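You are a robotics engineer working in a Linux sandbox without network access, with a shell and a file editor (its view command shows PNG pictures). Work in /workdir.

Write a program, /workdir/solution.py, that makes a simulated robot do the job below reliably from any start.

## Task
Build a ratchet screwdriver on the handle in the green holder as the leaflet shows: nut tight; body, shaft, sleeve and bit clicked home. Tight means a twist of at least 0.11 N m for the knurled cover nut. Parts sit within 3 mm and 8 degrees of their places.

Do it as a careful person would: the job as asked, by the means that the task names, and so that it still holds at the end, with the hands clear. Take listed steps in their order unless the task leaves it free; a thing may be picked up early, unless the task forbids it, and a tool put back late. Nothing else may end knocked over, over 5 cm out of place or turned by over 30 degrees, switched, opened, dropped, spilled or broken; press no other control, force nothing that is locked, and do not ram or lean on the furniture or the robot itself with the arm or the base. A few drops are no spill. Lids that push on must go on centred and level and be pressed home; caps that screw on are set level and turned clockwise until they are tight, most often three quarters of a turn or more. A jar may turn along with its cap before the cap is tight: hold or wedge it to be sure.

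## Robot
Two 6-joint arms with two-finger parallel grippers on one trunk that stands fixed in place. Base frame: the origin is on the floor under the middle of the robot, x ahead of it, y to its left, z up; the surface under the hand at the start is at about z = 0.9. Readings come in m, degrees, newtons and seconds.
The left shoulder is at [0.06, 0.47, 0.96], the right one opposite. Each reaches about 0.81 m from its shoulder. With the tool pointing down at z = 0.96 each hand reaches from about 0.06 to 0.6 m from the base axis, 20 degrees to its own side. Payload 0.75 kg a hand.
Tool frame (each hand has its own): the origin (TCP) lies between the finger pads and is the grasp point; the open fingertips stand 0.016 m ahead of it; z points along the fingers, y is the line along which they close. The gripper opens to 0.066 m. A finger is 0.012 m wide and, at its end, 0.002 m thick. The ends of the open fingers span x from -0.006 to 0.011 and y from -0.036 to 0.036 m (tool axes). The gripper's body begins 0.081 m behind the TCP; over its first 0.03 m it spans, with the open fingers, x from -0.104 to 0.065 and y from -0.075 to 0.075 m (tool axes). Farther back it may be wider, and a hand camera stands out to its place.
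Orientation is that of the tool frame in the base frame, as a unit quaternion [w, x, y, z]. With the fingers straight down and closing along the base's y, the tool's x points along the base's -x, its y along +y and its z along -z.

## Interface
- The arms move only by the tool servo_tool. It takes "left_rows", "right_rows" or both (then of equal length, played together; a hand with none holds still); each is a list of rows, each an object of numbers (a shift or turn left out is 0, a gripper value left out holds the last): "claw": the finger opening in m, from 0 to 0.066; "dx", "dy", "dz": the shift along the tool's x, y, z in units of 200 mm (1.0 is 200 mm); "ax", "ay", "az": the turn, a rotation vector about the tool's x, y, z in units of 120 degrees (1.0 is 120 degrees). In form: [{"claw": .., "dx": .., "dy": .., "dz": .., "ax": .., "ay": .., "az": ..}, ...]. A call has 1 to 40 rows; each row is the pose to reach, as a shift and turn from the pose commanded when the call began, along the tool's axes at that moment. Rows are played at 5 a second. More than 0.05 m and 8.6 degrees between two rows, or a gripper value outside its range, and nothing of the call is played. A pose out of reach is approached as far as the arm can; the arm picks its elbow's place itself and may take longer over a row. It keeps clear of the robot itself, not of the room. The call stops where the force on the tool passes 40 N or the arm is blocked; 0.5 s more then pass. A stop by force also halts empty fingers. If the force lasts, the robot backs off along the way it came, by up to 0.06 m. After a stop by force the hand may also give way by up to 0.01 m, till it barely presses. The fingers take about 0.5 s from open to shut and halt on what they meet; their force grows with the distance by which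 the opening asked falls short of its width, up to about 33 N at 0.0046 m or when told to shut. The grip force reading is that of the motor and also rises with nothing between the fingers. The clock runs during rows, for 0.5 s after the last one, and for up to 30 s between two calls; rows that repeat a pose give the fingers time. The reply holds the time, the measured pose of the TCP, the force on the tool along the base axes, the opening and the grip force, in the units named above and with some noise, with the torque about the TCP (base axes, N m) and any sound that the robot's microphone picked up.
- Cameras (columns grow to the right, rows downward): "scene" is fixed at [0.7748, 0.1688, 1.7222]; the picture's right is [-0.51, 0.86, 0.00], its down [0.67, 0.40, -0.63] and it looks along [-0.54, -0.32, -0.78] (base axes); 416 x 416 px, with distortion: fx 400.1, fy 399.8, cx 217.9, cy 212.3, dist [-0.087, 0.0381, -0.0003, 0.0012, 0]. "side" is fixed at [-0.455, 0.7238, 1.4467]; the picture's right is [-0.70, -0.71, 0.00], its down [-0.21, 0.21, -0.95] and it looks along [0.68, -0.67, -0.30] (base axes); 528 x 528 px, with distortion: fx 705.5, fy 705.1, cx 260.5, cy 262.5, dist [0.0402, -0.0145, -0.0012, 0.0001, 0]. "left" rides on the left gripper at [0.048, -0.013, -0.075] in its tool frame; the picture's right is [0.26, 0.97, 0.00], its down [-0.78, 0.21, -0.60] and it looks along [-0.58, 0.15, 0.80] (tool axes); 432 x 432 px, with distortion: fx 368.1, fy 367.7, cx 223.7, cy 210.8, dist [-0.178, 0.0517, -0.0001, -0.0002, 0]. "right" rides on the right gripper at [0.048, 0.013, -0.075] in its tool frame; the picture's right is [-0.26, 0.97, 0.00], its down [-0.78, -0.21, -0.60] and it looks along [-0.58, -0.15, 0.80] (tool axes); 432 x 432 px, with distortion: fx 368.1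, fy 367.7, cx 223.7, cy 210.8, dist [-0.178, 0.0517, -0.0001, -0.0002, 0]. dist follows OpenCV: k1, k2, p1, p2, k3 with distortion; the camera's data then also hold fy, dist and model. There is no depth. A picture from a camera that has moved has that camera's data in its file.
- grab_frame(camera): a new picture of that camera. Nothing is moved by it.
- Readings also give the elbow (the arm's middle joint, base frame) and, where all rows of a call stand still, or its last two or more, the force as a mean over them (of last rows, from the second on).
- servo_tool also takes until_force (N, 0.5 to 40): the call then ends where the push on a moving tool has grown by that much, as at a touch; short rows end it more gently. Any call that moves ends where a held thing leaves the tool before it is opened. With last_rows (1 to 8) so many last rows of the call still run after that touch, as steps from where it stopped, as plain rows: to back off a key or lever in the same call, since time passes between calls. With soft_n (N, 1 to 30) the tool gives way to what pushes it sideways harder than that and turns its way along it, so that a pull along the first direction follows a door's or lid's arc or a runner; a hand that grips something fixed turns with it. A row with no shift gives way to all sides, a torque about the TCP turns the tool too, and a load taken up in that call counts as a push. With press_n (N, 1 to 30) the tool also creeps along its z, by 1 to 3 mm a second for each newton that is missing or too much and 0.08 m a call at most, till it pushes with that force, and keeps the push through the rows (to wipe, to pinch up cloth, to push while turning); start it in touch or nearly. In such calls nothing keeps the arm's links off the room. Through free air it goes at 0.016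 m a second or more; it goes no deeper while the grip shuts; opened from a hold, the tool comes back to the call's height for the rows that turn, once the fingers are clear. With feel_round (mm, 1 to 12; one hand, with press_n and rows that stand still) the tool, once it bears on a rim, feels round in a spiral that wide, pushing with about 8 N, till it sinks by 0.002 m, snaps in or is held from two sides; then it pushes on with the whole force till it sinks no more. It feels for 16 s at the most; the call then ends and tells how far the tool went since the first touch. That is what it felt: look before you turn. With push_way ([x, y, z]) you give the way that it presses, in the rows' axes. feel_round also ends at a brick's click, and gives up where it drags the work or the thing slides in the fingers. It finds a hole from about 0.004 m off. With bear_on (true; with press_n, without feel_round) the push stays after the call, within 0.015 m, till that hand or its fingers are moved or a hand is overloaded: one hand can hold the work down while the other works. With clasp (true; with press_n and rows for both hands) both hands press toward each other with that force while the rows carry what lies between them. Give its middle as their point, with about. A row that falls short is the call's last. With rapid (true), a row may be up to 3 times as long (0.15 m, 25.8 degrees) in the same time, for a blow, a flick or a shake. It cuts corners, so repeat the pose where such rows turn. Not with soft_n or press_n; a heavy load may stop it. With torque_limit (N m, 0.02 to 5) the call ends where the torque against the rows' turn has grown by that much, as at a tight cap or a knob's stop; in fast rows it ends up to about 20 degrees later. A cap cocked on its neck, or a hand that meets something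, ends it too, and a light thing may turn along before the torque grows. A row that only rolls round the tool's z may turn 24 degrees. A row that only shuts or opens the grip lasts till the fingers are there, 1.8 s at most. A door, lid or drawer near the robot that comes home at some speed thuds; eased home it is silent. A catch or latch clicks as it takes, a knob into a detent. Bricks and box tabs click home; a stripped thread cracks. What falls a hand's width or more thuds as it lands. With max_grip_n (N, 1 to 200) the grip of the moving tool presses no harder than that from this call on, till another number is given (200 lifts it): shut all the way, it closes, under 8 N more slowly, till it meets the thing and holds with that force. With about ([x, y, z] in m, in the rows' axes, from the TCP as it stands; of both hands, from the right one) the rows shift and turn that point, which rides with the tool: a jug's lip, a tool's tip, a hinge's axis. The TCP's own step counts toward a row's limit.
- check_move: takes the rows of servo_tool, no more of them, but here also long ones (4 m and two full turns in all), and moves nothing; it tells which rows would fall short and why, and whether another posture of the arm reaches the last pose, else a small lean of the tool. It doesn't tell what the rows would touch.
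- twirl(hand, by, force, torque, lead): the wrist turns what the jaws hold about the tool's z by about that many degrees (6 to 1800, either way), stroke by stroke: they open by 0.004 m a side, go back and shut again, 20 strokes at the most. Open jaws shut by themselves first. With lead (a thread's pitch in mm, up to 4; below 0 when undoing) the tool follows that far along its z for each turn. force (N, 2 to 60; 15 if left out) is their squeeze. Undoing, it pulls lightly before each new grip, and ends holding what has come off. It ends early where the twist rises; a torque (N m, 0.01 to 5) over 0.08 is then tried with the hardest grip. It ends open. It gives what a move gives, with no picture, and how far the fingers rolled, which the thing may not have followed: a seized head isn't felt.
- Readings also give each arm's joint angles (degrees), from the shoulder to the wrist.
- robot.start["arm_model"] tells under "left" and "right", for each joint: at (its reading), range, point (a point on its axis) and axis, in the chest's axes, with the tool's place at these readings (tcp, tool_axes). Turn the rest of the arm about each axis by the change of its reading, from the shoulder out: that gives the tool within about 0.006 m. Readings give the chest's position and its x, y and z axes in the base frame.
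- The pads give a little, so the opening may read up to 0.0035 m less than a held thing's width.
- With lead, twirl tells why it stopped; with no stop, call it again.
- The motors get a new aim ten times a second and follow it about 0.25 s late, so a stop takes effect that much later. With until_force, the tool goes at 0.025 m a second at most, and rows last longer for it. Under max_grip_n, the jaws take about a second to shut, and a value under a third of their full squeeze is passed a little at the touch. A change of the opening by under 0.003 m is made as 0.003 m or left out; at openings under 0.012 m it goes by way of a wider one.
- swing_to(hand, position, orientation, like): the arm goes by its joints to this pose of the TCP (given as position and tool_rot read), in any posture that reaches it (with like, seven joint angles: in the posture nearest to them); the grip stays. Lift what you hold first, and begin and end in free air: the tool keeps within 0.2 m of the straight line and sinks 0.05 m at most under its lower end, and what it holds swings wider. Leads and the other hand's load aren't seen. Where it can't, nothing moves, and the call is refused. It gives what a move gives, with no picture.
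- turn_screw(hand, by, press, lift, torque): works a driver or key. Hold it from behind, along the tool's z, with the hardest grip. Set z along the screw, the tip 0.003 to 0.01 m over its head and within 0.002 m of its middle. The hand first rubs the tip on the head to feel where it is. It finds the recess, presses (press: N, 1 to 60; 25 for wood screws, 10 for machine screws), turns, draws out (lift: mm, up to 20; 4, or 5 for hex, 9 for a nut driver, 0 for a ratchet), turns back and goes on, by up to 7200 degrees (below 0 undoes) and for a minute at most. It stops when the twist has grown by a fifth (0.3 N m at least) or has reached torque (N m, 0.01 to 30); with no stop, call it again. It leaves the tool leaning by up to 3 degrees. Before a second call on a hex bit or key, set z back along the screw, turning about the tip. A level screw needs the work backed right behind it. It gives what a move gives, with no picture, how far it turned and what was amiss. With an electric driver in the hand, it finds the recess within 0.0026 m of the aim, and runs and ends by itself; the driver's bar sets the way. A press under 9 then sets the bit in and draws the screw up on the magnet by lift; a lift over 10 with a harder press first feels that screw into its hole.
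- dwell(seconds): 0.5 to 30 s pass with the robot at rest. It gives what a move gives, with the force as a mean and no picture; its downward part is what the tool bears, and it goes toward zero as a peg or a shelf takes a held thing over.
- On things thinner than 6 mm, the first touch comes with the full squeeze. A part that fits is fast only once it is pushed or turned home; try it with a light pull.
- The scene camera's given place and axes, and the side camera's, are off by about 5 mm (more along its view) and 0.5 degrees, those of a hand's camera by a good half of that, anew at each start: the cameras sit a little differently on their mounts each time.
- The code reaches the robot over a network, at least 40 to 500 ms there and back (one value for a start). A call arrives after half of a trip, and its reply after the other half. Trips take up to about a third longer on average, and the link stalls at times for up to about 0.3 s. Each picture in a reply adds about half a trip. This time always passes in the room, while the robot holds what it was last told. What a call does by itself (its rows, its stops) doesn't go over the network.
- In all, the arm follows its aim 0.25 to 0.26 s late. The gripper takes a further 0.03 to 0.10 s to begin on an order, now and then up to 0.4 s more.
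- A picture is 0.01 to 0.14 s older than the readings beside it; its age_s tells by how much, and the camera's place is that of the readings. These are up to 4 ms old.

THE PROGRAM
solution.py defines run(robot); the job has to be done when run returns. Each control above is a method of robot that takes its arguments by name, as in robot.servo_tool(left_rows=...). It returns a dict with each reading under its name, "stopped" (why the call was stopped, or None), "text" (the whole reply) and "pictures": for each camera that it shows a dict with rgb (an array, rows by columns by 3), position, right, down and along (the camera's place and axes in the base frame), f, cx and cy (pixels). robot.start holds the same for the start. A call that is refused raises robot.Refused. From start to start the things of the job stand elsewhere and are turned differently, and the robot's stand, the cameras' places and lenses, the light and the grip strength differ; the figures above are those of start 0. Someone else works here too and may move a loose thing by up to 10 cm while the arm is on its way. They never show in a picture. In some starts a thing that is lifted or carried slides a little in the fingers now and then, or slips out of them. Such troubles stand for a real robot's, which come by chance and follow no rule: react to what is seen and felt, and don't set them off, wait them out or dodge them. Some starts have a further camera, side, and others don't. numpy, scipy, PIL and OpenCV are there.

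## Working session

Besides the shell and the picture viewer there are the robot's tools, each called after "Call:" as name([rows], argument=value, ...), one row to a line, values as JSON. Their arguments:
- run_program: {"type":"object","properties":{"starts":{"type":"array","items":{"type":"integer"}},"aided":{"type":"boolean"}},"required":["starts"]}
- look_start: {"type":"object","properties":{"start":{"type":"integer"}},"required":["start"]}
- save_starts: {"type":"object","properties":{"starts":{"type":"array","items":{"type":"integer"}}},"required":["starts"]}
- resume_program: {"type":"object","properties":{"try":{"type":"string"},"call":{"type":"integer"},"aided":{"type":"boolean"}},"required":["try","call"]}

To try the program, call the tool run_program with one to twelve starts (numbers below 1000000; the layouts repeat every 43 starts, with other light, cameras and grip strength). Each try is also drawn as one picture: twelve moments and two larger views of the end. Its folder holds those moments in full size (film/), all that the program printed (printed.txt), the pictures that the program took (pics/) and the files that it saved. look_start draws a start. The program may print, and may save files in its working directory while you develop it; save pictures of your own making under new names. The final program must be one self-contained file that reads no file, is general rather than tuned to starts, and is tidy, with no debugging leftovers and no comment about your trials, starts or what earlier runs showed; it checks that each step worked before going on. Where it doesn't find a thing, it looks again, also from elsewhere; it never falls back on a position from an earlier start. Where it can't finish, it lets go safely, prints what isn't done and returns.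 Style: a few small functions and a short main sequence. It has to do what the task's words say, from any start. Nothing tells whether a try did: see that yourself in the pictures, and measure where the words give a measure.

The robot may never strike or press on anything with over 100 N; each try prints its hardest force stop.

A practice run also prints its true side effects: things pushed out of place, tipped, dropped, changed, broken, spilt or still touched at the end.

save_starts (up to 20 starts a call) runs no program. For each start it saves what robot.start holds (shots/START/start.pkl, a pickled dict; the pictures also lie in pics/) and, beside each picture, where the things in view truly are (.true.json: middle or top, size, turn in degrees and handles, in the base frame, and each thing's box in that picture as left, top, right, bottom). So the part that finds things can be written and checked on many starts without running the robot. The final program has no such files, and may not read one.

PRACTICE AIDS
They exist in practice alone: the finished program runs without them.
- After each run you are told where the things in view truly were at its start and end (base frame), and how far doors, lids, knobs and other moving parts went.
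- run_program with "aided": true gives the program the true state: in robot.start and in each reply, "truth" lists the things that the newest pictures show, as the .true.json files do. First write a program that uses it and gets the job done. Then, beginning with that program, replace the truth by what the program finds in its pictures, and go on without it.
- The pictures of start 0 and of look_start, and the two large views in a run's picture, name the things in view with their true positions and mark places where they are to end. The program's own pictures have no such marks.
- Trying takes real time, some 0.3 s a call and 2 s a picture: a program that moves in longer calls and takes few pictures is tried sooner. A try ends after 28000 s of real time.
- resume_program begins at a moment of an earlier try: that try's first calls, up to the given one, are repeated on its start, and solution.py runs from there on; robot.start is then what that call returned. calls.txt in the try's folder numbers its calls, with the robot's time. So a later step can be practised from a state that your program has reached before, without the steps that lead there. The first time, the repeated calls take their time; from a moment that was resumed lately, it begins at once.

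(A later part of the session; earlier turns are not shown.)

```bash
cd /workdir; cat src/c_mod.py src/d_hand.py src/x_dbg.py src/e_base.py src/e12.py
```

```text
# ---------------------------------------------------------------- the things

def body_shape():
    shape = Shape().prism(hexagon(12.7, 1), hexagon(12.7, 20)).cylinder(17.3, 20, 23.1).cylinder(15.3, 23.1, 43.2)
    shape.ring(17.3, 20).ring(17.3, 23.1).ring(15.3, 43.2).ring(14.45, 44).block(polygon(14.4, 44), polygon(14.4, 40))
    slot = np.array([[4.35, 7, 44], [4.35, 12.85, 44], [-4.35, 12.85, 44], [-4.35, 7, 44]])
    for side in ([1, 1, 1], [-1, -1, 1]):
        shape.path(slot * side).path(polygon(8.3, 44, 36, -55)[:12] * side).path(polygon(7.4, 43.1, 36, -50)[:11] * side)
    return shape.hole(polygon(8.3, 44))


def board_shape():
    return Shape().loop(oblong(62, 140, 0)).ring(3.87, 0, (-30, -115)).block(oblong(62, 140, 0), oblong(62, 140, -25))


def holder_shape():
    shape = Shape().loop(oblong(37.55, 49.45, 7.8)).block(oblong(37.5, 49.5, 0), oblong(37.5, 49.5, 7.8))
    shape.cylinder(26.7, 7.8, 63.6).ring(26.7, 7.8).ring(26.7, 63.6).ring(20.35, 63.6)
    return shape.ring(4.1, 11.8, (0, 38.7)).ring(4.1, 11.8, (0, -38.7))


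def handle_shape():
    shape = Shape().ring(17.0, 0).loop(hexagon(13.1, -1.5)).hole(polygon(9, 0))
    return shape.block(polygon(14, -60), polygon(14, -8)).block(polygon(17, -6), polygon(17, 0))


def finger_shape():
    """The finger on the tool's +y side, shut."""
    near, far, thick = np.array([8.8, 0, 16.15]), np.array([-1, -0.1, 15.9]), np.array([0, 1.58, 0])
    inner, back, outer = np.array([18.7, 5.66, -36]), np.array([-22.95, 6, -45]), np.array([18.26, 23.36, -32])
    shape = Shape().path(np.array([inner, near, far, back])).path(np.array([near + thick, outer]))
    shape.block(near, far, near + thick, far + thick, inner, back, outer, [-19, 25, -45])
    return shape.block([(x, y, z) for x, z in ((21, -38), (33, -50), (33, -70), (0, -70), (0, -38)) for y in (5, 50)])


FINGER, FINGER_MASK = finger_shape(), Shape()
FINGER_MASK.blocks = FINGER.blocks

SHAPES = {
    'body': body_shape(),
    'bush': Shape().cylinder(7, 0.3, 11.7).ring(7, 0.3).ring(6.65, 12).ring(4.9, 12).ring(4.33, 11).hole(polygon(4.9, 12)),
    'pawl': Shape().prism(oblong(4, 2.5, 1), oblong(4, 2.5, 26)).loop(oblong(4, 2.5, 26)),
    'gear': Shape().cylinder(4, 0.8, 9).cylinder(6.95, 9, 17).cylinder(5.56, 17, 30.7).ring(6.95, 9).ring(6.95, 17)
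    .ring(5.15, 31).loop(hexagon(6.6, 29.9)).hole(polygon(4.8, 31)),
    'collar': Shape().cylinder(19, 0, 13).ring(19, 0).ring(19, 13).ring(16.6, 13).ring(15.72, 11.9).ring(15.72, 0.8)
    .hole(polygon(16.6, 13)),
    'nut': Shape().cylinder(19.4, 0, 15).ring(19.4, 0).ring(18.74, 18).ring(7.07, 18).ring(6.1, 16.85)
    .block(polygon(18.7, 18), polygon(18.7, 14)).hole(polygon(7.07, 18)),
    'shaft': Shape().prism(hexagon(6.35, 1), hexagon(6.35, 12)).cylinder(5.5, 12, 14.5).cylinder(4, 14.5, 58.4)
    .cylinder(5.3, 60, 73.2).ring(5.5, 12).ring(4, 58.4).ring(3.85, 74).ring(3.2, 73.5).hole(polygon(4.4, 74)),
    'magnet': Shape().cylinder(2.95, 0.6, 13.4).ring(2.95, 13.3),
    'sleeve': Shape().cylinder(7.5, 0.3, 28.5).ring(7.5, 0.3).ring(7.5, 28.5).ring(6.3, 30).loop(hexagon(6.6, 29))
    .hole(polygon(4.8, 30)),
    'bit': Shape().prism(hexagon(6.35, 0.5), hexagon(6.35, 15)),
}


# ---------------------------------------------------------------- the hands

PLAY = np.array([0.13, 1.0, 0.35, 0.17, 0.25, 0.17]) * DEG


class Thing:
    """Something rigid, whose pose is kept relative to what carries it."""

    def __init__(self, name, shape, parent, local):
        self.name, self.shape, self.parent, self.local = name, shape, parent, local

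    def pose(self):
        return self.parent.pose() @ self.local if self.parent else self.local

    def root(self):
        return self.parent.root() if isinstance(self.parent, Thing) else self

    def put(self, parent, pose):
        self.parent, self.local = parent, inv(parent.pose()) @ pose if parent else pose


class Hand:
    """One arm: its readings, corrected by what its camera has seen, and moves that allow for the joints' friction."""

    def __init__(self, robot, side):
        self.robot, self.side, self.reply = robot, side, robot.start
        self.aim = self.reading()
        self.offsets = np.zeros(6)
        self.sag = np.array([0, 0.8, 0, 0, 0.3, 0]) * DEG
        across = 1 if side == 'right' else -1
        self.mount = shift(48.25, 12.8 * across, -74.3) @ spin(z=-165.16 * across) @ spin(y=36.65) @ spin(z=-90)

    def read(self, name):
        return self.reply[f'{self.side}_{name}']

    def reading(self):
        return frame(self.read('position'), Rotation.from_quat(np.roll(self.read('tool_rot'), -1)).as_matrix())

    def angles(self):
        return joints(self.side, self.reading())

    def pose(self):
        return forward(self.side, self.angles() + self.offsets)

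    def fingers(self, tool, shape=FINGER_MASK, width=None):
        half = (self.read('gripper_width') if width is None else width) / 2
        return [(shape, tool @ frame([0, half * s, 0], np.diag([1, s, 1]))) for s in (1, -1)]

    def send(self, aims, claw=None, **options):
        for first in range(0, len(aims), 40):
            rows = []
            for aim in aims[first:first + 40]:
                amounts = change(np.eye(4), inv(self.aim) @ aim) / np.repeat([0.2, 120 * DEG], 3)
                rows.append(dict(zip(('dx', 'dy', 'dz', 'ax', 'ay', 'az'), map(float, amounts))))
                if claw is not None:
                    rows[-1]['claw'] = claw * MM
            self.reply = self.robot.servo_tool(**{f'{self.side}_rows': rows}, **options)
            self.aim = aim

    def drive(self, goals, claw=None, learn=True):
        """Through joint angles: each joint is led by its play in the way it turns, and at the end eased again."""
        ways = np.clip(np.diff([self.angles(), *goals], axis=0) / (0.03 * DEG), -1, 1)
        for k in range(1, len(ways)):
            ways[k] = np.where(ways[k] == 0, ways[k - 1], ways[k])
        aims = [goal - self.sag + way * PLAY for goal, way in zip(goals, ways)]
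        aims = [forward(self.side, q) for q in aims + [aims[-1]] * 2 + [goals[-1] - self.sag]]
        self.send([aim for pair in zip([self.aim] + aims, aims) for aim in between(*pair, 48, 8.4)], claw)
        if learn:
            self.sag += np.array([0.25, 0.7, 0.35, 0.25, 0.35, 0.25]) * (self.angles() - goals[-1]) * (abs(ways[-1]) == 1)

    def move(self, *poses, step=20, claw=None, learn=True):
        """Along straight ways through the poses."""
        way = [point for pair in zip((self.pose(), *poses), poses) for point in between(*pair, step, step / 4)]
        self.drive([joints(self.side, point) - self.offsets for point in way], claw, learn)

    def levers(self, point):
        """How far a point of the tool moves for each joint's turn."""
        q = self.angles() + self.offsets
        return np.array([(forward(self.side, q + 1e-5 * unit) - forward(self.side, q)) @ point[:, 3] / 1e-5
                         for unit in np.eye(6)])[:, :3]

    def settle(self, goal, point, within):
        """Brings a point of the tool to within so many mm of its goal, sideways.

        The joints stick and slip, so the last bit is tried with the wrist alone, from a run-up, till it fits."""
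        for count in range(16):
            miss = change(self.pose() @ point, goal @ point)
            turns = np.linalg.solve(self.levers(point)[[1, 3, 4]].T, miss[:3])
            needed = abs(turns) * np.linalg.norm(self.levers(point)[[1, 3, 4]], axis=1) > np.array([1, within, within]) * MM
            if np.linalg.norm(miss[:3]) > 3.5 * MM or np.linalg.norm(miss[3:]) > 1.1 * DEG:
                self.move(goal)
            elif needed.any():
                run_up = -np.sign(turns) * np.array([0, 0.7, 0.7]) * DEG * (abs(turns) < 0.4 * DEG)
                self.drive([self.angles() + step * needed @ np.eye(6)[[1, 3, 4]] for step in (run_up, run_up, turns)])
            else:
                break
        log('      settle',count,fmt(miss))

    def grip(self, opening, force=200):
        self.send([self.aim] * 2, opening, max_grip_n=force)
        return self.read('gripper_width') / MM

    def snap(self):
        return Picture(self.robot.grab_frame(camera=self.side)['pictures'][self.side])


import pickle, os
LOGF = open('log.txt', 'w')
np.set_printoptions(suppress=True, linewidth=200)
def log(*a): print(*a, file=LOGF, flush=True)
def fmt(v): return '[' + ' '.join(f'{a:.2f}' for a in np.r_[np.asarray(v[:3]) / MM, np.asarray(v[3:]) / DEG]) + ']'
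def draw(pic, shapes, name, scale=2):
    im = cv2.resize((255 * (pic.rgb[..., ::-1] / 255.) ** .75).astype(np.uint8), None, fx=scale, fy=scale, interpolation=cv2.INTER_CUBIC)
    for p in pic.outline(shapes, 3)[2]: cv2.circle(im, tuple(np.round(((p + .5) * scale - .5) * 16).astype(int)), 11, (0, 0, 255), -1, cv2.LINE_AA, 4)
    cv2.imwrite(name + '.jpg', im)
SEAT={'body':(30,100,-20),'gear':(30,40,-9),'shaft':(30,-10,-12),'collar':(30,-58,0),'nut':(30,-116,0),'bush':(-30,110,0),'pawl1':(-30,65,-9),'pawl2':(-30,20,-9),'magnet':(-30,-25,-4),'sleeve':(-30,-70,0)}
TIP=shift(3.9,0,16)
N=[0]; SHOTS=[]
def calibrate(h):
    pic=Picture(h.robot.start['pictures'][h.side])
    x,sd,o,m=fit(pic,lambda x:h.fingers(inv(h.mount@nudged(np.eye(4),x)),FINGER),np.array([.002,.002,.004,.004,.004,.004]),(30,20,12,6,4,2.5))
    h.mount=h.mount@nudged(np.eye(4),x); log('mount',fmt(x),fmt(sd),m.mean().round(2))
def look(h,things,sp,reaches,name='',free={},data=None):
    r=h.robot.grab_frame(camera=h.side); pic=Picture(r['pictures'][h.side]); tool=h.pose(); fg=h.fingers(inv(h.mount))
    keys=list(free)
    def scene(x):
        t=nudged(tool,x[:6]); c=inv(t@h.mount); out=[]
        for th in things:
            L=th.local
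            if th in free:
                i=6+6*keys.index(th); P=free[th][0]; L=P@nudged(np.eye(4),x[i:i+6])@inv(P)@L
            out.append((th.shape,c@(t if th.parent is h else th.parent.pose() if th.parent else np.eye(4))@L))
        return out+fg
    spread=np.concatenate([np.repeat([sp[0]*MM,sp[1]*DEG],3)]+[np.array(free[k][1])*np.repeat([MM,DEG],3) for k in keys])
    x,sd,o,m=fit(pic,scene,spread,reaches)
    N[0]+=1; draw(pic,scene(x),f'{N[0]:02d}{name}')
    SHOTS.append((name,h.side,r['pictures'][h.side],[(t.name,s[1]) for t,s in zip(things,scene(x))],h.mount,h.read('gripper_width')))
    log('   look',N[0],name,fmt(x[:6]),'sd',fmt(sd[:6]),' '.join(f'{t.name}:{m[o==k].mean():.2f}/{(o==k).sum()}' for k,t in enumerate(things) if (o==k).any()))
    for k,th in enumerate(keys):
        P=free[th][0]; th.local=P@nudged(np.eye(4),x[6+6*k:12+6*k])@inv(P)@th.local; log('       ',th.name,fmt(x[6+6*k:12+6*k]),'sd',fmt(sd[6+6*k:12+6*k]))
    h.offsets=joints(h.side,nudged(tool,x[:6]))-h.angles()
    return r
def truth(r,*words):
    for t in r.get('truth',[]):
        if any(w in t['name'] for w in words): log('     truth',t['name'],t['centre'],'yaw',t['yaw'],'tilt',t['tilt'],t['foot_top_z'])
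def force(h): return np.array(h.read('wrist_force')),h.read('gripper_width'),h.read('grip_force'),h.reply['stopped'],[l for l in h.reply['text'].split('\n') if not l.startswith(('left','right','chest','clock'))]
def setup(robot):
    T={t['name']:t for t in robot.start['truth']}
    b=T['beige parts board']; board=Thing('board',board_shape(),None,frame([*b['centre'][:2],.925])@spin(z=b['yaw']+90))
    P={n:Thing(n,SHAPES[n.rstrip('12')],board,shift(*s)) for n,s in SEAT.items()}
    holder=Thing('holder',holder_shape(),None,frame([*T['bare screwdriver handle']['centre'][:2],.9])); handle=Thing('handle',handle_shape(),holder,shift(z=115))
    L,R=Hand(robot,'left'),Hand(robot,'right'); calibrate(L); calibrate(R)
    return board,P,holder,handle,L,R
def at(pose,heading,lean): return frame(pose[:3,3])@pointing(heading,lean)@inv(TIP)
def run(robot):
    board,P,holder,handle,L,R=setup(robot); things=[board]+list(P.values())
    # observer: right hand, level view of a spot over the board
    spot=board.pose()@shift(-5,-20,130)
    obs=frame(spot[:3,3]+np.array([-.02,-.07,.02]))@pointing(80,58)
    R.move(shift(z=60)@obs,obs)
    first=True
    for n,gz,w in (('body',31,31),('gear',21,11),('pawl1',18,5),('bush',5,14),('magnet',8,6),('shaft',63,11)):
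        t=P[n]; home=t.local.copy(); g=t.pose()@shift(z=gz); hd=0 if n=='pawl1' else -30
        G=at(g,hd,12); log(n,(joints('left',G)/DEG).round(0))
        L.move(shift(z=100 if n!='shaft' else 45)@G,shift(z=40)@G,claw=w+16)
        look(L,things,(4,2) if first else (1.5,.4),(30,20,12,8,4,2.5) if first else (10,6,4,2.5),n+'_hover'); first=False
        L.move(shift(z=18)@G); L.settle(shift(z=18)@G,TIP,1); L.move(G,step=6); L.settle(G,TIP,.5)
        look(L,things,(.7,.2),(4,2.5),n+'_at'); L.settle(G,TIP,.5)
        before=L.pose(); L.grip(0); log('  grip',force(L),fmt(change(before,L.pose())))
        t.put(L,t.pose()); t.local[:3,3]-=[0,(t.local@shift(z=gz))[1,3],0]
        free={t:(TIP,[.7,.2,.7,.5,2,2])}
        truth(look(L,things,(.7,.2),(4,2.5),n+'_shut',free),n.rstrip('12'))
        L.move(shift(z=30)@L.pose(),step=5); log('  up',force(L))
        truth(look(L,things,(1,.2),(6,4,2.5),n+'_up',free),n.rstrip('12'))
        up=L.pose()
        show=at(spot@shift(z=-30 if n!='shaft' else 10),-30,12); L.move(shift(z=50)@up,show)
        for k in range(2):
            r=robot.grab_frame(camera='right'); cv2.imwrite(f'side_{n}{k}.png',r['pictures']['right']['rgb'][...,::-1]); truth(r,n.rstrip('12'))
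            if k==0: L.move(at(spot@shift(z=-30 if n!='shaft' else 10),-80,12))
        L.move(shift(z=50)@up,up)
        look(L,things,(1,.2),(6,4,2.5),n+'_back',free)
        # put back
        goal=board.pose()@home@inv(t.local); depth=-home[2,3]/MM
        L.settle(shift(z=depth+3)@goal,t.local,.3)
        L.move(shift(z=-1)@goal,step=3,learn=False); log('  down',force(L),fmt(change(goal@t.local,L.pose()@t.local)))
        L.grip(w+10); t.put(board,board.pose()@home)
        L.move(shift(z=30)@L.pose(),step=8)
        truth(look(L,things,(1,.2),(6,4,2.5),n+'_left',{t:(t.local,[.5,.5,.5,1,1,2])}),n.rstrip('12'))
        L.move(shift(z=60)@L.pose())
    pickle.dump(SHOTS,open('shots.pkl','wb'))
```

```bash
cd /workdir; ls start0 start0/pics shots/3 shots/3/pics v | head -80; cat shots/3/pics/*scene.true.json | head -c 5000; cat dev/vis.py | head -220
```

```text
shots/3:
pics
start.pkl

shots/3/pics:
000_left.json
000_left.png
000_left.true.json
000_right.json
000_right.png
000_right.true.json
000_scene.json
000_scene.png
000_scene.true.json
000_side.json
000_side.png
000_side.true.json

start0:
pics

start0/pics:
000_left.json
000_left.png
000_right.json
000_right.png
000_scene.json
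000_scene.png
000_side.json
000_side.png

v:
a.png
m.png
m2.png
scenes_a.png
scenes_b.png
scenes_c.png
side0.png
{"time_s": 0.0, "things": [{"name": "small bronze bush", "centre": [0.332, 0.205, 0.931], "size": [0.014, 0.014, 0.012], "yaw": -90.0, "tilt": 0, "foot_top_z": [0.925, 0.937], "box": [75, 315, 86, 326]}, {"name": "steel pawl", "centre": [0.332, 0.16, 0.929], "size": [0.005, 0.008, 0.027], "yaw": -90.0, "tilt": 0, "foot_top_z": [0.916, 0.943], "box": [98, 297, 105, 308]}, {"name": "steel pawl", "centre": [0.332, 0.115, 0.929], "size": [0.005, 0.008, 0.027], "yaw": -90.0, "tilt": 0, "foot_top_z": [0.916, 0.943], "box": [120, 281, 126, 292]}, {"name": "ratchet gear", "centre": [0.392, 0.136, 0.932], "size": [0.014, 0.014, 0.031], "yaw": -90.0, "tilt": 0, "foot_top_z": [0.916, 0.947], "box": [86, 267, 96, 279]}, {"name": "fluted selector collar", "centre": [0.392, 0.038, 0.932], "size": [0.039, 0.039, 0.013], "yaw": -90.0, "tilt": 0, "foot_top_z": [0.925, 0.938], "box": [123, 232, 145, 253]}, {"name": "rod magnet", "centre": [0.332, 0.07, 0.928], "size": [0.006, 0.006, 0.014], "yaw": -90.0, "tilt": 0, "foot_top_z": [0.921, 0.935]}, {"name": "ratchet body", "centre": [0.392, 0.196, 0.927], "size": [0.035, 0.035, 0.044], "yaw": -90.0, "tilt": 0, "foot_top_z": [0.905, 0.949], "box": [52, 282, 75, 307]}, {"name": "knurled cover nut", "centre": [0.392, -0.02, 0.934], "size": [0.039, 0.039, 0.018], "yaw": -90.0, "tilt": 0, "foot_top_z": [0.925, 0.943], "box": [147, 214, 169, 235]}, {"name": "screwdriver shaft", "centre": [0.392, 0.086, 0.95], "size": [0.011, 0.011, 0.074], "yaw": -90.0, "tilt": 0, "foot_top_z": [0.913, 0.987], "box": [106, 235, 117, 262]}, {"name": "bit holder sleeve", "centre": [0.332, 0.025, 0.94], "size": [0.015, 0.015, 0.03], "yaw": -90.0, "tilt": 0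, "foot_top_z": [0.925, 0.955], "box": [156, 245, 166, 262]}, {"name": "new cross-head bit", "centre": [0.356, -0.079, 0.903], "size": [0.007, 0.006, 0.025], "yaw": -97.0, "tilt": 90, "foot_top_z": [0.9, 0.906], "box": [189, 224, 199, 232]}, {"name": "bare screwdriver handle", "centre": [0.373, -0.17, 0.962], "size": [0.034, 0.034, 0.107], "yaw": -90.0, "tilt": 0, "foot_top_z": [0.908, 1.015], "box": [210, 152, 229, 184]}, {"name": "beige parts board", "centre": [0.362, 0.095, 0.912], "size": [0.28, 0.124, 0.025], "yaw": -90.0, "tilt": 0, "foot_top_z": [0.9, 0.925], "box": [33, 212, 202, 354]}, {"name": "screwdriver leaflet", "centre": [0.571, -0.199, 1.033], "size": [0.42, 0.193, 0.265], "yaw": -86.0, "tilt": 0, "foot_top_z": [0.9, 1.165], "box": [45, -1, 247, 224]}]}import numpy as np, cv2
from scipy.spatial.transform import Rotation as Rot
from scipy.spatial import ConvexHull
MM=1e-3
def frame(p=(0,0,0),R=np.eye(3)):
    T=np.eye(4); T[:3,:3]=R; T[:3,3]=p; return T
def nudge(x): return frame(x[:3],cv2.Rodrigues(np.asarray(x[3:6],float))[0])
def inv(T): return frame(-T[:3,:3].T@T[:3,3],T[:3,:3].T)
def apply(T,P): return P@T[:3,:3].T+T[:3,3]
def rz(a): c,s=np.cos(a),np.sin(a); return np.array([[c,-s,0],[s,c,0],[0,0,1]])

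class Picture:
    def __init__(s,d):
        s.d=d; s.rgb=d['rgb']
        s.read=frame(d['position'],Rot.from_matrix(np.array([d['right'],d['down'],d['along']]).T).as_matrix())
        s.lit=cv2.GaussianBlur(s.rgb.astype(np.float32)+25,(0,0),0.7); s.img=np.log(s.lit)
        s.size=s.rgb.shape[0]
    def pixels(s,q):
        z=np.maximum(q[:,2],1e-3); x,y=q[:,0]/z,q[:,1]/z
        k1,k2,p1,p2,k3=s.d['dist']; r2=np.minimum(x*x+y*y,2); g=1+r2*(k1+r2*(k2+r2*k3))
        return np.c_[s.d['f']*(x*g+2*p1*x*y+p2*(r2+2*x*x))+s.d['cx'],s.d['fy']*(y*g+p1*(r2+2*y*y)+2*p2*x*y)+s.d['cy']]
    def rays(s,uv):
        K=np.array([[s.d['f'],0,s.d['cx']],[0,s.d['fy'],s.d['cy']],[0,0,1]])
        xy=cv2.undistortPointsIter(np.asarray(uv,float).reshape(-1,1,2),K,np.asarray(s.d['dist']),None,None,(3,20,1e-6))[:,0]
        return np.c_[xy,np.ones(len(xy))]
    def sample(s,uv,img=None):
        uv=uv.astype(np.float32)
        return cv2.remap(s.lit if img is None else img,uv[...,0],uv[...,1],cv2.INTER_LINEAR,borderMode=cv2.BORDER_REPLICATE)

def polygon(r,z,n,turn=0):
    a=np.radians(turn)+np.arange(n)*2*np.pi/n
    return np.c_[r*np.cos(a),r*np.sin(a),np.full(n,z)]
def oblong(x,y,z): return np.array([[x,y,z],[-x,y,z],[-x,-y,z],[x,-y,z]],float)

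class Solid:
    """Edges and hiding volumes of a rigid thing; sizes are given in mm."""
    def __init__(s):
        s.a,s.b,s.walls,s.hulls,s.tag=[],[],[],[],[]
        s.rings=[]; s.voids=[]
    def ring(s,r,z,tag=None,at=(0,0)):
        s.rings.append((r*MM,z*MM,np.array(at)*MM,tag)); return s
    def line(s,a,b,tag=None):
        s.a.append(np.array(a)*MM); s.b.append(np.array(b)*MM); s.tag.append(tag); return s
    def loop(s,P,tag=None):
        for a,b in zip(P,np.roll(P,-1,0)): s.line(a,b,tag)
        return s
    def hull(s,P):
        s.hulls.append(np.unique(ConvexHull(np.array(P)*MM).equations.round(7),axis=0)); return s
    def void(s,P):
        s.voids.append((np.unique(ConvexHull(P[:,:2]*MM).equations.round(7),axis=0),P[0,2]*MM)); return s
    def wall(s,r,z0,z1,r1=None,tag=None):
        r1=r if r1 is None else r1
        s.walls.append((r*MM,r1*MM,z0*MM,z1*MM,tag))
        return s.hull(np.r_[polygon(r,z0,20),polygon(r1,z1,20)])
    def prism(s,low,high,tag=None):
        for a,b in zip(low,high): s.line(a,b,tag)
        return s.hull(np.r_[low,high])
    def edges(s,eye,step):
        """Points on the edges and outlines as seen from eye, with their directions."""
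        P,D,tags=[],[],[]
        segs=list(zip(s.a,s.b,s.tag))
        for r0,r1,z0,z1,tag in s.walls:
            d=np.hypot(*eye[:2]); c=(r0+(r1-r0)*(eye[2]-z0)/(z1-z0))/max(d,1e-6)
            if abs(c)<1:
                for a in np.arctan2(eye[1],eye[0])+np.arccos(c)*np.array([1,-1]):
                    segs.append((np.array([r0*np.cos(a),r0*np.sin(a),z0]),np.array([r1*np.cos(a),r1*np.sin(a),z1]),tag))
        for a,b,tag in segs:
            l=np.linalg.norm(b-a); n=int(np.clip(l/step,1,60))
            P.append(a+np.outer((np.arange(n)+.5)/n,b-a)); D.append(np.tile((b-a)/l,(n,1))); tags+=[tag]*n
        for r,z,at,tag in s.rings:
            n=int(np.clip(2*np.pi*r/step,10,72)); p=polygon(1,0,n)
            P.append(p*r+[*at,z]); D.append(p[:,[1,0,2]]*[-1,1,0]); tags+=[tag]*n
        if not P: return np.zeros((0,3)),np.zeros((0,3)),np.array([],object)
        return np.vstack(P),np.vstack(D),np.array(tags+[None],object)[:-1]
    def hides(s,eye,P,margin):
        out=np.zeros(len(P),bool)
        for E in s.hulls:
            he=E[:,:3]@eye+E[:,3]-margin; hp=P@E[:,:3].T+E[:,3]-margin
            with np.errstate(divide='ignore',invalid='ignore'): t=he/(he-hp)
            enter=np.where((he>0)&(hp<=0),t,0).max(1); leave=np.where((he<=0)&(hp>0),t,1).min(1)
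            out|=~((he>0)&(hp>0)).any(1)&(enter<leave)
        for E,z in s.voids:
            mouth=P+(eye-P)*((z-P[:,2])/(eye[2]-P[:,2]))[:,None]
            out&=~((P[:,2]<z)&((P[:,:2]@E[:,:2].T+E[:,2]).max(1)<0.1*MM)&((mouth[:,:2]@E[:,:2].T+E[:,2]).max(1)<0))
        return out

def outline(pic,things,spacing=4):
    """Visible edge points of things [(solid, pose in the camera)]: owner, point, pixel, normal."""
    out=[]
    for k,(solid,T) in enumerate(things):
        eye=inv(T)[:3,3]
        P,D,tags=solid.edges(eye,spacing*np.linalg.norm(eye)/pic.d['f'])
        if not len(P): continue
        Q=apply(T,P); uv=pic.pixels(Q)
        d=pic.pixels(apply(T,P+D*1e-4))-uv; l=np.linalg.norm(d,axis=1)
        ok=(Q[:,2]>0.02)&(uv>3).all(1)&(uv<pic.size-4).all(1)&(l>0.25e-4*pic.d['f']/np.abs(Q[:,2]))
        for j,(other,To) in enumerate(things):
            if ok.any():
                Ti=inv(To)
                ok[ok]=~other.hides(Ti[:3,3],apply(Ti,Q[ok]),-0.2*MM if j==k else getattr(other,'margin',-0.2*MM))
        out.append((np.full(ok.sum(),k),P[ok],uv[ok],(d[:,::-1]*[1,-1]/np.maximum(l,1e-9)[:,None])[ok],tags[ok]))
    return [np.concatenate(c) for c in zip(*out)]

def find_edges(pic,uv,n,reach,keep=4):
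    """Offsets along n of the strongest colour steps near uv, with their strengths."""
    s=np.arange(-reach-1.5,reach+1.6,0.5); t=n[:,::-1]*[1,-1]
    prof=sum(pic.sample(uv[:,None]+n[:,None]*s[None,:,None]+t[:,None]*k) for k in (-1.2,0,1.2))/3
    g=prof[:,2:]-prof[:,:-2]; level=prof[:,1:-1]
    m=g.sum(2)/level.sum(2); tint=g/level-m[...,None]
    power=np.sqrt(m**2+2*(tint**2).sum(2)); g=power*level.mean(2)
    a,b,c=g[:,:-2],g[:,1:-1],g[:,2:]
    peak=np.where((b>a)&(b>=c),power[:,1:-1],0)
    at=s[2:-2]+0.25*(a-c)/np.minimum(a-2*b+c,-1e-9)
    best=np.argsort(-peak,1)[:,:keep]
    return np.take_along_axis(np.clip(at,-99,99),best,1),np.take_along_axis(peak,best,1)

def fit(scene,x,sigma,reaches=(8,4,2.5),x0=None):
    """Adjust x till the things of scene(x) = [(picture, things)] lie on the pictures' edges."""
    x=np.array(x,float); sigma=np.asarray(sigma,float); x0=x.copy() if x0 is None else x0
    for reach in reaches:
        marks=[]
        for pic,things in scene(x):
            k,P,uv,n,tags=outline(pic,things)
            marks.append((k,P,uv,n,tags,*find_edges(pic,uv,n,reach)))
        def shift(x):
            out=[]
            for (pic,things),(k,P,uv,n,*_) in zip(scene(x),marks):
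                T=np.array([t[1] for t in things])[k]
                out.append(((pic.pixels(np.einsum('nij,nj->ni',T[:,:3,:3],P)+T[:,:3,3])-uv)*n).sum(1))
            return np.concatenate(out)
        at,power=(np.concatenate([m[i] for m in marks]) for i in (5,6))
        sure=power**2/(power**2+0.03**2)*np.sqrt(power/(power.max(1,keepdims=True)+1e-9))
        base=shift(x); J=np.array([(shift(x+np.eye(len(x))[i]*1e-5)-base)/1e-5 for i in range(len(x))]).T*sigma
        dx=np.zeros(len(x))
        for width in np.geomspace(reach*0.6,max(0.6,reach*0.2),10):
            r=at-(base+J@dx)[:,None]
            like=sure*np.exp(-0.5*(r/width)**2)
            w=like/(like.sum(1,keepdims=True)+0.2)
            W=w.sum(1); noise=max(1.0,width*1.5)**2
            H=J.T@(J*W[:,None])/noise+np.eye(len(x))
            dx+=np.linalg.solve(H,J.T@(w*r).sum(1)/noise-((x-x0)/sigma+dx))
        x+=dx*sigma
    info=dict(marks=marks,res=(w*r).sum(1)/(W+1e-9),w=W,cov=np.linalg.inv(H)*np.outer(sigma,sigma),score=like.max(1))
    return x,info

def search(pic,things,span=48,rolls=(0,),count=3):
    """Camera turns (rotation vectors) that best slide the things' outline onto the picture's edges."""
    k,P,uv,n,_=outline(pic,things,5)
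    img=cv2.GaussianBlur(pic.img,(0,0),1.0)
    gx,gy=cv2.Sobel(img,-1,1,0)/8,cv2.Sobel(img,-1,0,1)/8
    maps=[]
    for a in np.arange(8)*np.pi/8:
        g=np.sqrt(((gx*np.cos(a)+gy*np.sin(a))**2).sum(2)); h=np.sqrt(((gx*np.sin(a)-gy*np.cos(a))**2).sum(2))
        g=np.maximum(g-h,0); g=cv2.dilate(g/(g+0.04),np.ones((3,3))); g=cv2.GaussianBlur(g,(0,0),1.5)
        maps.append(np.pad(g-cv2.blur(g,(25,25))*0.7,span+30))
    maps=np.array(maps); way=np.round(np.arctan2(n[:,1],n[:,0])/(np.pi/8)).astype(int)%8
    T=np.array([t[1] for t in things])[k]; Q=np.einsum('nij,nj->ni',T[:,:3,:3],P)+T[:,:3,3]
    g=np.arange(-span,span+1,3)/pic.d['f']; found=[]
    for roll in rolls:
        turns=np.array([(a,b,np.radians(roll)) for a in g for b in g]); 
        q=np.einsum('tij,nj->tni',Rot.from_rotvec(turns).as_matrix(),Q).reshape(-1,3)
        p=np.clip(np.round(pic.pixels(q)).astype(int)+span+30,0,maps.shape[1]-1).reshape(len(turns),-1,2)
        sc=maps[way[None],p[...,1],p[...,0]].mean(1).reshape(len(g),-1)
        top=(sc==cv2.dilate(sc,np.ones((5,5)))).ravel()
        found+=list(zip(sc.ravel()[top],turns[top]))
    found.sort(key=lambda f:-f[0])
    return found[:count]

def draw(pic,things,scale=3,info=None,gam=0.75):
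    im=cv2.resize((255*(pic.rgb[...,::-1]/255.)**gam).astype(np.uint8),None,fx=scale,fy=scale,interpolation=cv2.INTER_CUBIC)
    k,P,uv,n,_=outline(pic,things,3)
    for p in uv: cv2.circle(im,tuple(np.round(((p+.5)*scale-.5)*16).astype(int)),12,(0,0,255),-1,cv2.LINE_AA,4)
    return im
```

View /workdir/start0/pics/000_scene.png

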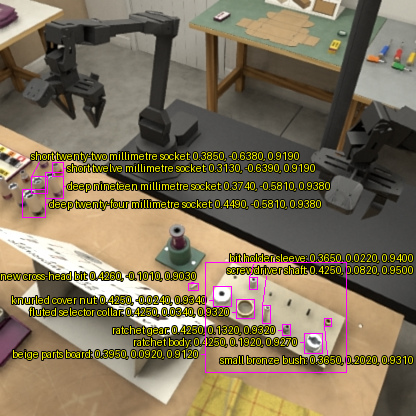

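```bash
cd /workdir; cat > dev/reach.py <<'E'
import json,numpy as np
for s in range(40):
    T={}
    for c in ('scene','side','left','right'):
        try:
            for t in json.load(open(f'shots/{s}/pics/000_{c}.true.json'))['things']: T[t['name']]=t
        except FileNotFoundError: pass
    R=np.array([.06,-.47]);L=np.array([.06,.47])
    d=lambda n,S=R: np.linalg.norm(np.array(T[n]['centre'][:2])-S) if n in T else np.nan
    b=T['beige parts board'];h=T['bare screwdriver handle'];bit=T.get('new cross-head bit');lf=T.get('screwdriver leaflet')
    print(s,'H',h['centre'][:2],'%.2f'%d('bare screwdriver handle'),'B',b['centre'][:2],int(b['yaw']+90),'body %.2f nut %.2f slv %.2f'%(d('ratchet body'),d('knurled cover nut'),d('bit holder sleeve')),'bit',bit and (bit['centre'][:2],int(bit['yaw'])),'%.2f/%.2f'%(d('new cross-head bit'),d('new cross-head bit',L)),'leaf',lf and ((np.array(lf['centre'][:2])-h['centre'][:2]).round(3).tolist(),int(lf['yaw']+90)))
E
python dev/reach.py; cat runs/010_start3/log.txt | head -40
```

```text
mount [2.22 -1.98 -2.26 0.06 0.35 0.12] [0.21 0.16 0.12 0.09 0.11 0.05] 0.81
mount [1.15 -0.35 -1.75 -0.29 0.18 0.01] [0.20 0.15 0.12 0.09 0.11 0.05] 0.8
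body [-41.   9. 100.   3.  59. -12.]
   look 1 body_hover [-0.04 -1.74 1.09 -1.16 0.54 -0.99] sd [0.16 0.12 0.14 0.11 0.15 0.08] board:0.91/44 body:0.61/250 gear:0.61/56 shaft:0.62/15
      settle 1 [0.50 0.69 -0.61 0.77 -0.15 -0.43]
      settle 1 [0.12 -0.07 0.66 -0.14 -0.13 0.11]
   look 2 body_at [-0.26 0.14 -0.14 -0.25 0.00 -0.05] sd [0.07 0.04 0.08 0.10 0.12 0.13] board:0.86/39 body:0.67/313
      settle 0 [0.37 -0.15 0.80 0.11 -0.14 0.16]
  grip (array([-2.4,  2. , -0.2]), 0.0296, 32.6, None, []) [0.01 -0.40 0.21 -0.12 0.03 0.10]
   look 3 body_shut [0.08 0.01 0.08 0.02 0.00 -0.07] sd [0.53 0.16 0.51 0.18 0.19 0.13] board:0.90/34 body:0.68/284
        body [-0.14 0.14 -0.11 0.11 0.07 -0.28] sd [0.07 0.04 0.11 0.21 0.17 0.50]
     truth ratchet body [0.392, 0.195, 0.927] yaw -90.0 tilt 0 [0.905, 0.949]
  up (array([-0.2,  0.4, -1.9]), 0.0296, 32.9, None, [])
   look 4 body_up [0.22 -0.12 -0.23 0.12 -0.06 -0.08] sd [0.23 0.20 0.19 0.17 0.19 0.13] board:0.90/31 body:0.69/285 gear:0.68/36
        body [-0.07 0.03 0.10 -0.02 -0.07 0.04] sd [0.07 0.04 0.11 0.21 0.17 0.49]
     truth ratchet body [0.391, 0.196, 0.953] yaw -90.0 tilt 1 [0.931, 0.975]
     truth ratchet body [0.358, 0.076, 1.018] yaw -89.0 tilt 0 [0.996, 1.04]
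     truth ratchet body [0.357, 0.075, 1.016] yaw -139.0 tilt 0 [0.994, 1.038]
   look 5 body_back [0.17 0.13 -0.16 0.09 -0.03 0.01] sd [0.23 0.20 0.19 0.17 0.18 0.13] board:0.91/31 body:0.68/285 gear:0.72/40
        body [0.07 -0.03 -0.05 0.04 0.04 0.01] sd [0.07 0.04 0.11 0.21 0.17 0.49]
      settle 15 [0.63 -0.52 0.66 -0.46 -0.46 -0.65]
  down (array([ 1. ,  0.2, -1.4]), 0.0296, 33.5, None, []) [0.66 -0.50 0.49 -0.17 -0.15 -0.08]
   look 6 body_left [-0.29 -0.04 0.28 0.05 -0.01 0.01] sd [0.24 0.20 0.19 0.16 0.17 0.13] board:0.89/42 body:0.65/235 gear:0.63/29 shaft:0.72/1
        body [0.46 -0.35 -0.43 0.42 -0.20 0.06] sd [0.24 0.17 0.24 0.27 0.28 0.65]
     truth ratchet body [0.392, 0.195, 0.927] yaw -90.0 tilt 0 [0.905, 0.949]
gear [-47.  17.  89.   4.  63. -18.]
   look 7 gear_hover [-0.28 0.14 -0.15 -0.29 -0.20 -0.01] sd [0.13 0.11 0.11 0.09 0.13 0.06] board:0.90/24 body:0.63/146 gear:0.63/86 shaft:0.64/46 collar:0.73/92
      settle 3 [-0.16 0.11 0.03 -0.14 -0.23 -0.07]
      settle 1 [-0.36 0.02 0.89 -0.02 -0.13 -0.16]
   look 8 gear_at [0.21 -0.49 -0.04 0.19 -0.02 0.21] sd [0.10 0.05 0.10 0.13 0.12 0.11] board:0.83/14 body:0.59/103 gear:0.59/110
      settle 2 [-0.17 -0.14 0.03 -0.20 -0.12 -0.37]
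  grip (array([ 2.6, -3.2,  0.9]), 0.0097, 32.5, None, []) [-0.10 -0.00 -0.00 0.00 0.00 0.00]
   look 9 gear_shut [-0.33 -0.03 0.16 0.12 -0.06 -0.00] sd [0.14 0.08 0.15 0.13 0.14 0.11] board:0.79/8 body:0.66/106 gear:0.68/63 shaft:0.57/16
        gear [-0.32 0.12 0.15 -0.43 -1.27 1.27] sd [0.22 0.08 0.44 0.37 0.53 1.63]
     truth ratchet gear [0.392, 0.136, 0.932] yaw -90.0 tilt 1 [0.916, 0.947]
  up (array([ 0.5, -0.4, -1.4]), 0.0097, 34.0, None, [])
   look 10 gear_up [0.15 -0.05 0.24 -0.09 0.02 -0.05] sd [0.11 0.11 0.11 0.10 0.13 0.08] board:0.90/10 body:0.68/159 gear:0.67/62 shaft:0.57/41 collar:0.69/34
        gear [-0.18 -0.02 0.04 0.09 -1.38 -0.31] sd [0.23 0.08 0.46 0.35 0.56 1.67]
     truth ratchet gear [0.391, 0.137, 0.958] yaw -90.0 tilt 1 [0.942, 0.973]
     truth ratchet gear [0.358, 0.076, 1.02] yaw -90.0 tilt 1 [1.004, 1.036]Traceback (most recent call last):
  File "/workdir/dev/reach.py", line 10, in <module>
    b=T['beige parts board'];h=T['bare screwdriver handle'];bit=T.get('new cross-head bit');lf=T.get('screwdriver leaflet')
                               ~^^^^^^^^^^^^^^^^^^^^^^^^^^^
KeyError: 'bare screwdriver handle'
```

```bash
cd /workdir; sed -i "s/h=T\['bare screwdriver handle'\]/h=T.get('bare screwdriver handle',{'centre':[np.nan]*3})/" dev/reach.py; python dev/reach.py
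```

```text
0 H [nan, nan] nan B [0.395, 0.092] 0 body 0.76 nut 0.58 slv 0.58 bit ([0.426, -0.101], 69) 0.52/0.68 leaf None
1 H [0.423, -0.22] 0.44 B [0.426, 0.05] 16 body 0.72 nut 0.60 slv 0.57 bit ([0.395, -0.152], 97) 0.46/0.71 leaf ([0.217, -0.03], 0)
2 H [0.423, -0.32] 0.39 B [0.43, -0.035] 7 body 0.66 nut 0.52 slv 0.50 bit ([0.484, -0.278], 162) 0.47/0.86 leaf None
3 H [0.373, -0.17] 0.43 B [0.362, 0.095] 0 body 0.74 nut 0.56 slv 0.56 bit ([0.356, -0.079], -97) 0.49/0.62 leaf ([0.198, -0.029], 4)
4 H [0.373, -0.22] 0.40 B [0.381, 0.07] 9 body 0.73 nut 0.57 slv 0.56 bit ([0.322, -0.124], 84) 0.43/0.65 leaf None
5 H [nan, nan] nan B [0.387, 0.152] -2 body 0.80 nut 0.62 slv 0.63 bit ([0.478, -0.034], 95) 0.60/0.65 leaf None
6 H [0.423, -0.22] 0.44 B [0.422, 0.068] -4 body 0.75 nut 0.57 slv 0.57 bit ([0.514, -0.12], 6) 0.57/0.74 leaf ([0.214, -0.048], 0)
7 H [0.423, -0.22] 0.44 B [0.453, 0.074] -4 body 0.77 nut 0.59 slv 0.60 bit ([0.322, -0.066], 0) 0.48/0.60 leaf ([0.213, -0.078], 0)
8 H [nan, nan] nan B [0.446, 0.12] 3 body 0.80 nut 0.64 slv 0.63 bit ([0.409, -0.1], 61) 0.51/0.67 leaf None
9 H [0.423, -0.22] 0.44 B [0.428, 0.075] -7 body 0.76 nut 0.57 slv 0.58 bit ([0.371, -0.192], 93) 0.42/0.73 leaf ([0.211, -0.042], -1)
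10 H [nan, nan] nan B [0.408, 0.173] 0 body 0.83 nut 0.65 slv 0.65 bit ([0.479, 0.138], 179) 0.74/0.53 leaf None
11 H [0.423, -0.22] 0.44 B [0.42, 0.052] 0 body 0.73 nut 0.56 slv 0.56 bit ([0.466, -0.156], 138) 0.51/0.75 leaf ([0.199, -0.027], -1)
12 H [0.423, -0.22] 0.44 B [0.413, 0.075] -12 body 0.75 nut 0.56 slv 0.57 bit ([0.346, -0.105], -152) 0.46/0.64 leaf None
13 H [nan, nan] nan B [0.378, 0.115] 4 body 0.77 nut 0.59 slv 0.59 bit ([0.273, 0.029], 25) 0.54/0.49 leaf None
14 H [0.423, -0.22] 0.44 B [0.404, 0.024] -7 body 0.71 nut 0.52 slv 0.53 bit ([0.513, -0.087], -173) 0.59/0.72 leaf ([0.217, -0.03], 0)
15 H [0.423, -0.22] 0.44 B [0.425, 0.042] 10 body 0.72 nut 0.58 slv 0.56 bit ([0.504, -0.166], -87) 0.54/0.78 leaf ([0.208, -0.057], 1)
16 H [nan, nan] nan B [0.423, 0.115] -1 body 0.79 nut 0.61 slv 0.61 bit ([0.367, -0.098], -14) 0.48/0.65 leaf None
17 H [nan, nan] nan B [0.376, 0.128] -10 body 0.78 nut 0.58 slv 0.60 bit ([0.261, -0.003], -83) 0.51/0.51 leaf None
18 H [0.423, -0.22] 0.44 B [0.439, 0.066] -1 body 0.76 nut 0.58 slv 0.58 bit ([0.356, -0.122], 75) 0.46/0.66 leaf ([0.171, -0.11], -5)
19 H [0.423, -0.22] 0.44 B [0.413, 0.073] 0 body 0.75 nut 0.57 slv 0.57 bit ([0.318, -0.09], 108) 0.46/0.62 leaf ([0.15, -0.104], -6)
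20 H [0.423, -0.27] 0.41 B [0.444, 0.012] 3 body 0.71 nut 0.56 slv 0.54 bit ([0.341, -0.15], 124) 0.43/0.68 leaf None
21 H [0.373, -0.17] 0.43 B [0.391, 0.09] -3 body 0.75 nut 0.57 slv 0.57 bit ([0.279, -0.034], 37) 0.49/0.55 leaf ([0.217, -0.03], 0)
22 H [0.423, -0.22] 0.44 B [0.429, 0.053] 9 body 0.73 nut 0.59 slv 0.57 bit ([0.35, -0.148], -127) 0.43/0.68 leaf ([0.217, -0.03], 0)
23 H [0.423, -0.22] 0.44 B [0.424, 0.064] 1 body 0.75 nut 0.58 slv 0.57 bit ([0.309, -0.054], 67) 0.48/0.58 leaf ([0.187, -0.049], 1)Traceback (most recent call last):
  File "/workdir/dev/reach.py", line 10, in <module>
    b=T['beige parts board'];h=T.get('bare screwdriver handle',{'centre':[np.nan]*3});bit=T.get('new cross-head bit');lf=T.get('screwdriver leaflet')
      ~^^^^^^^^^^^^^^^^^^^^^
KeyError: 'beige parts board'
```

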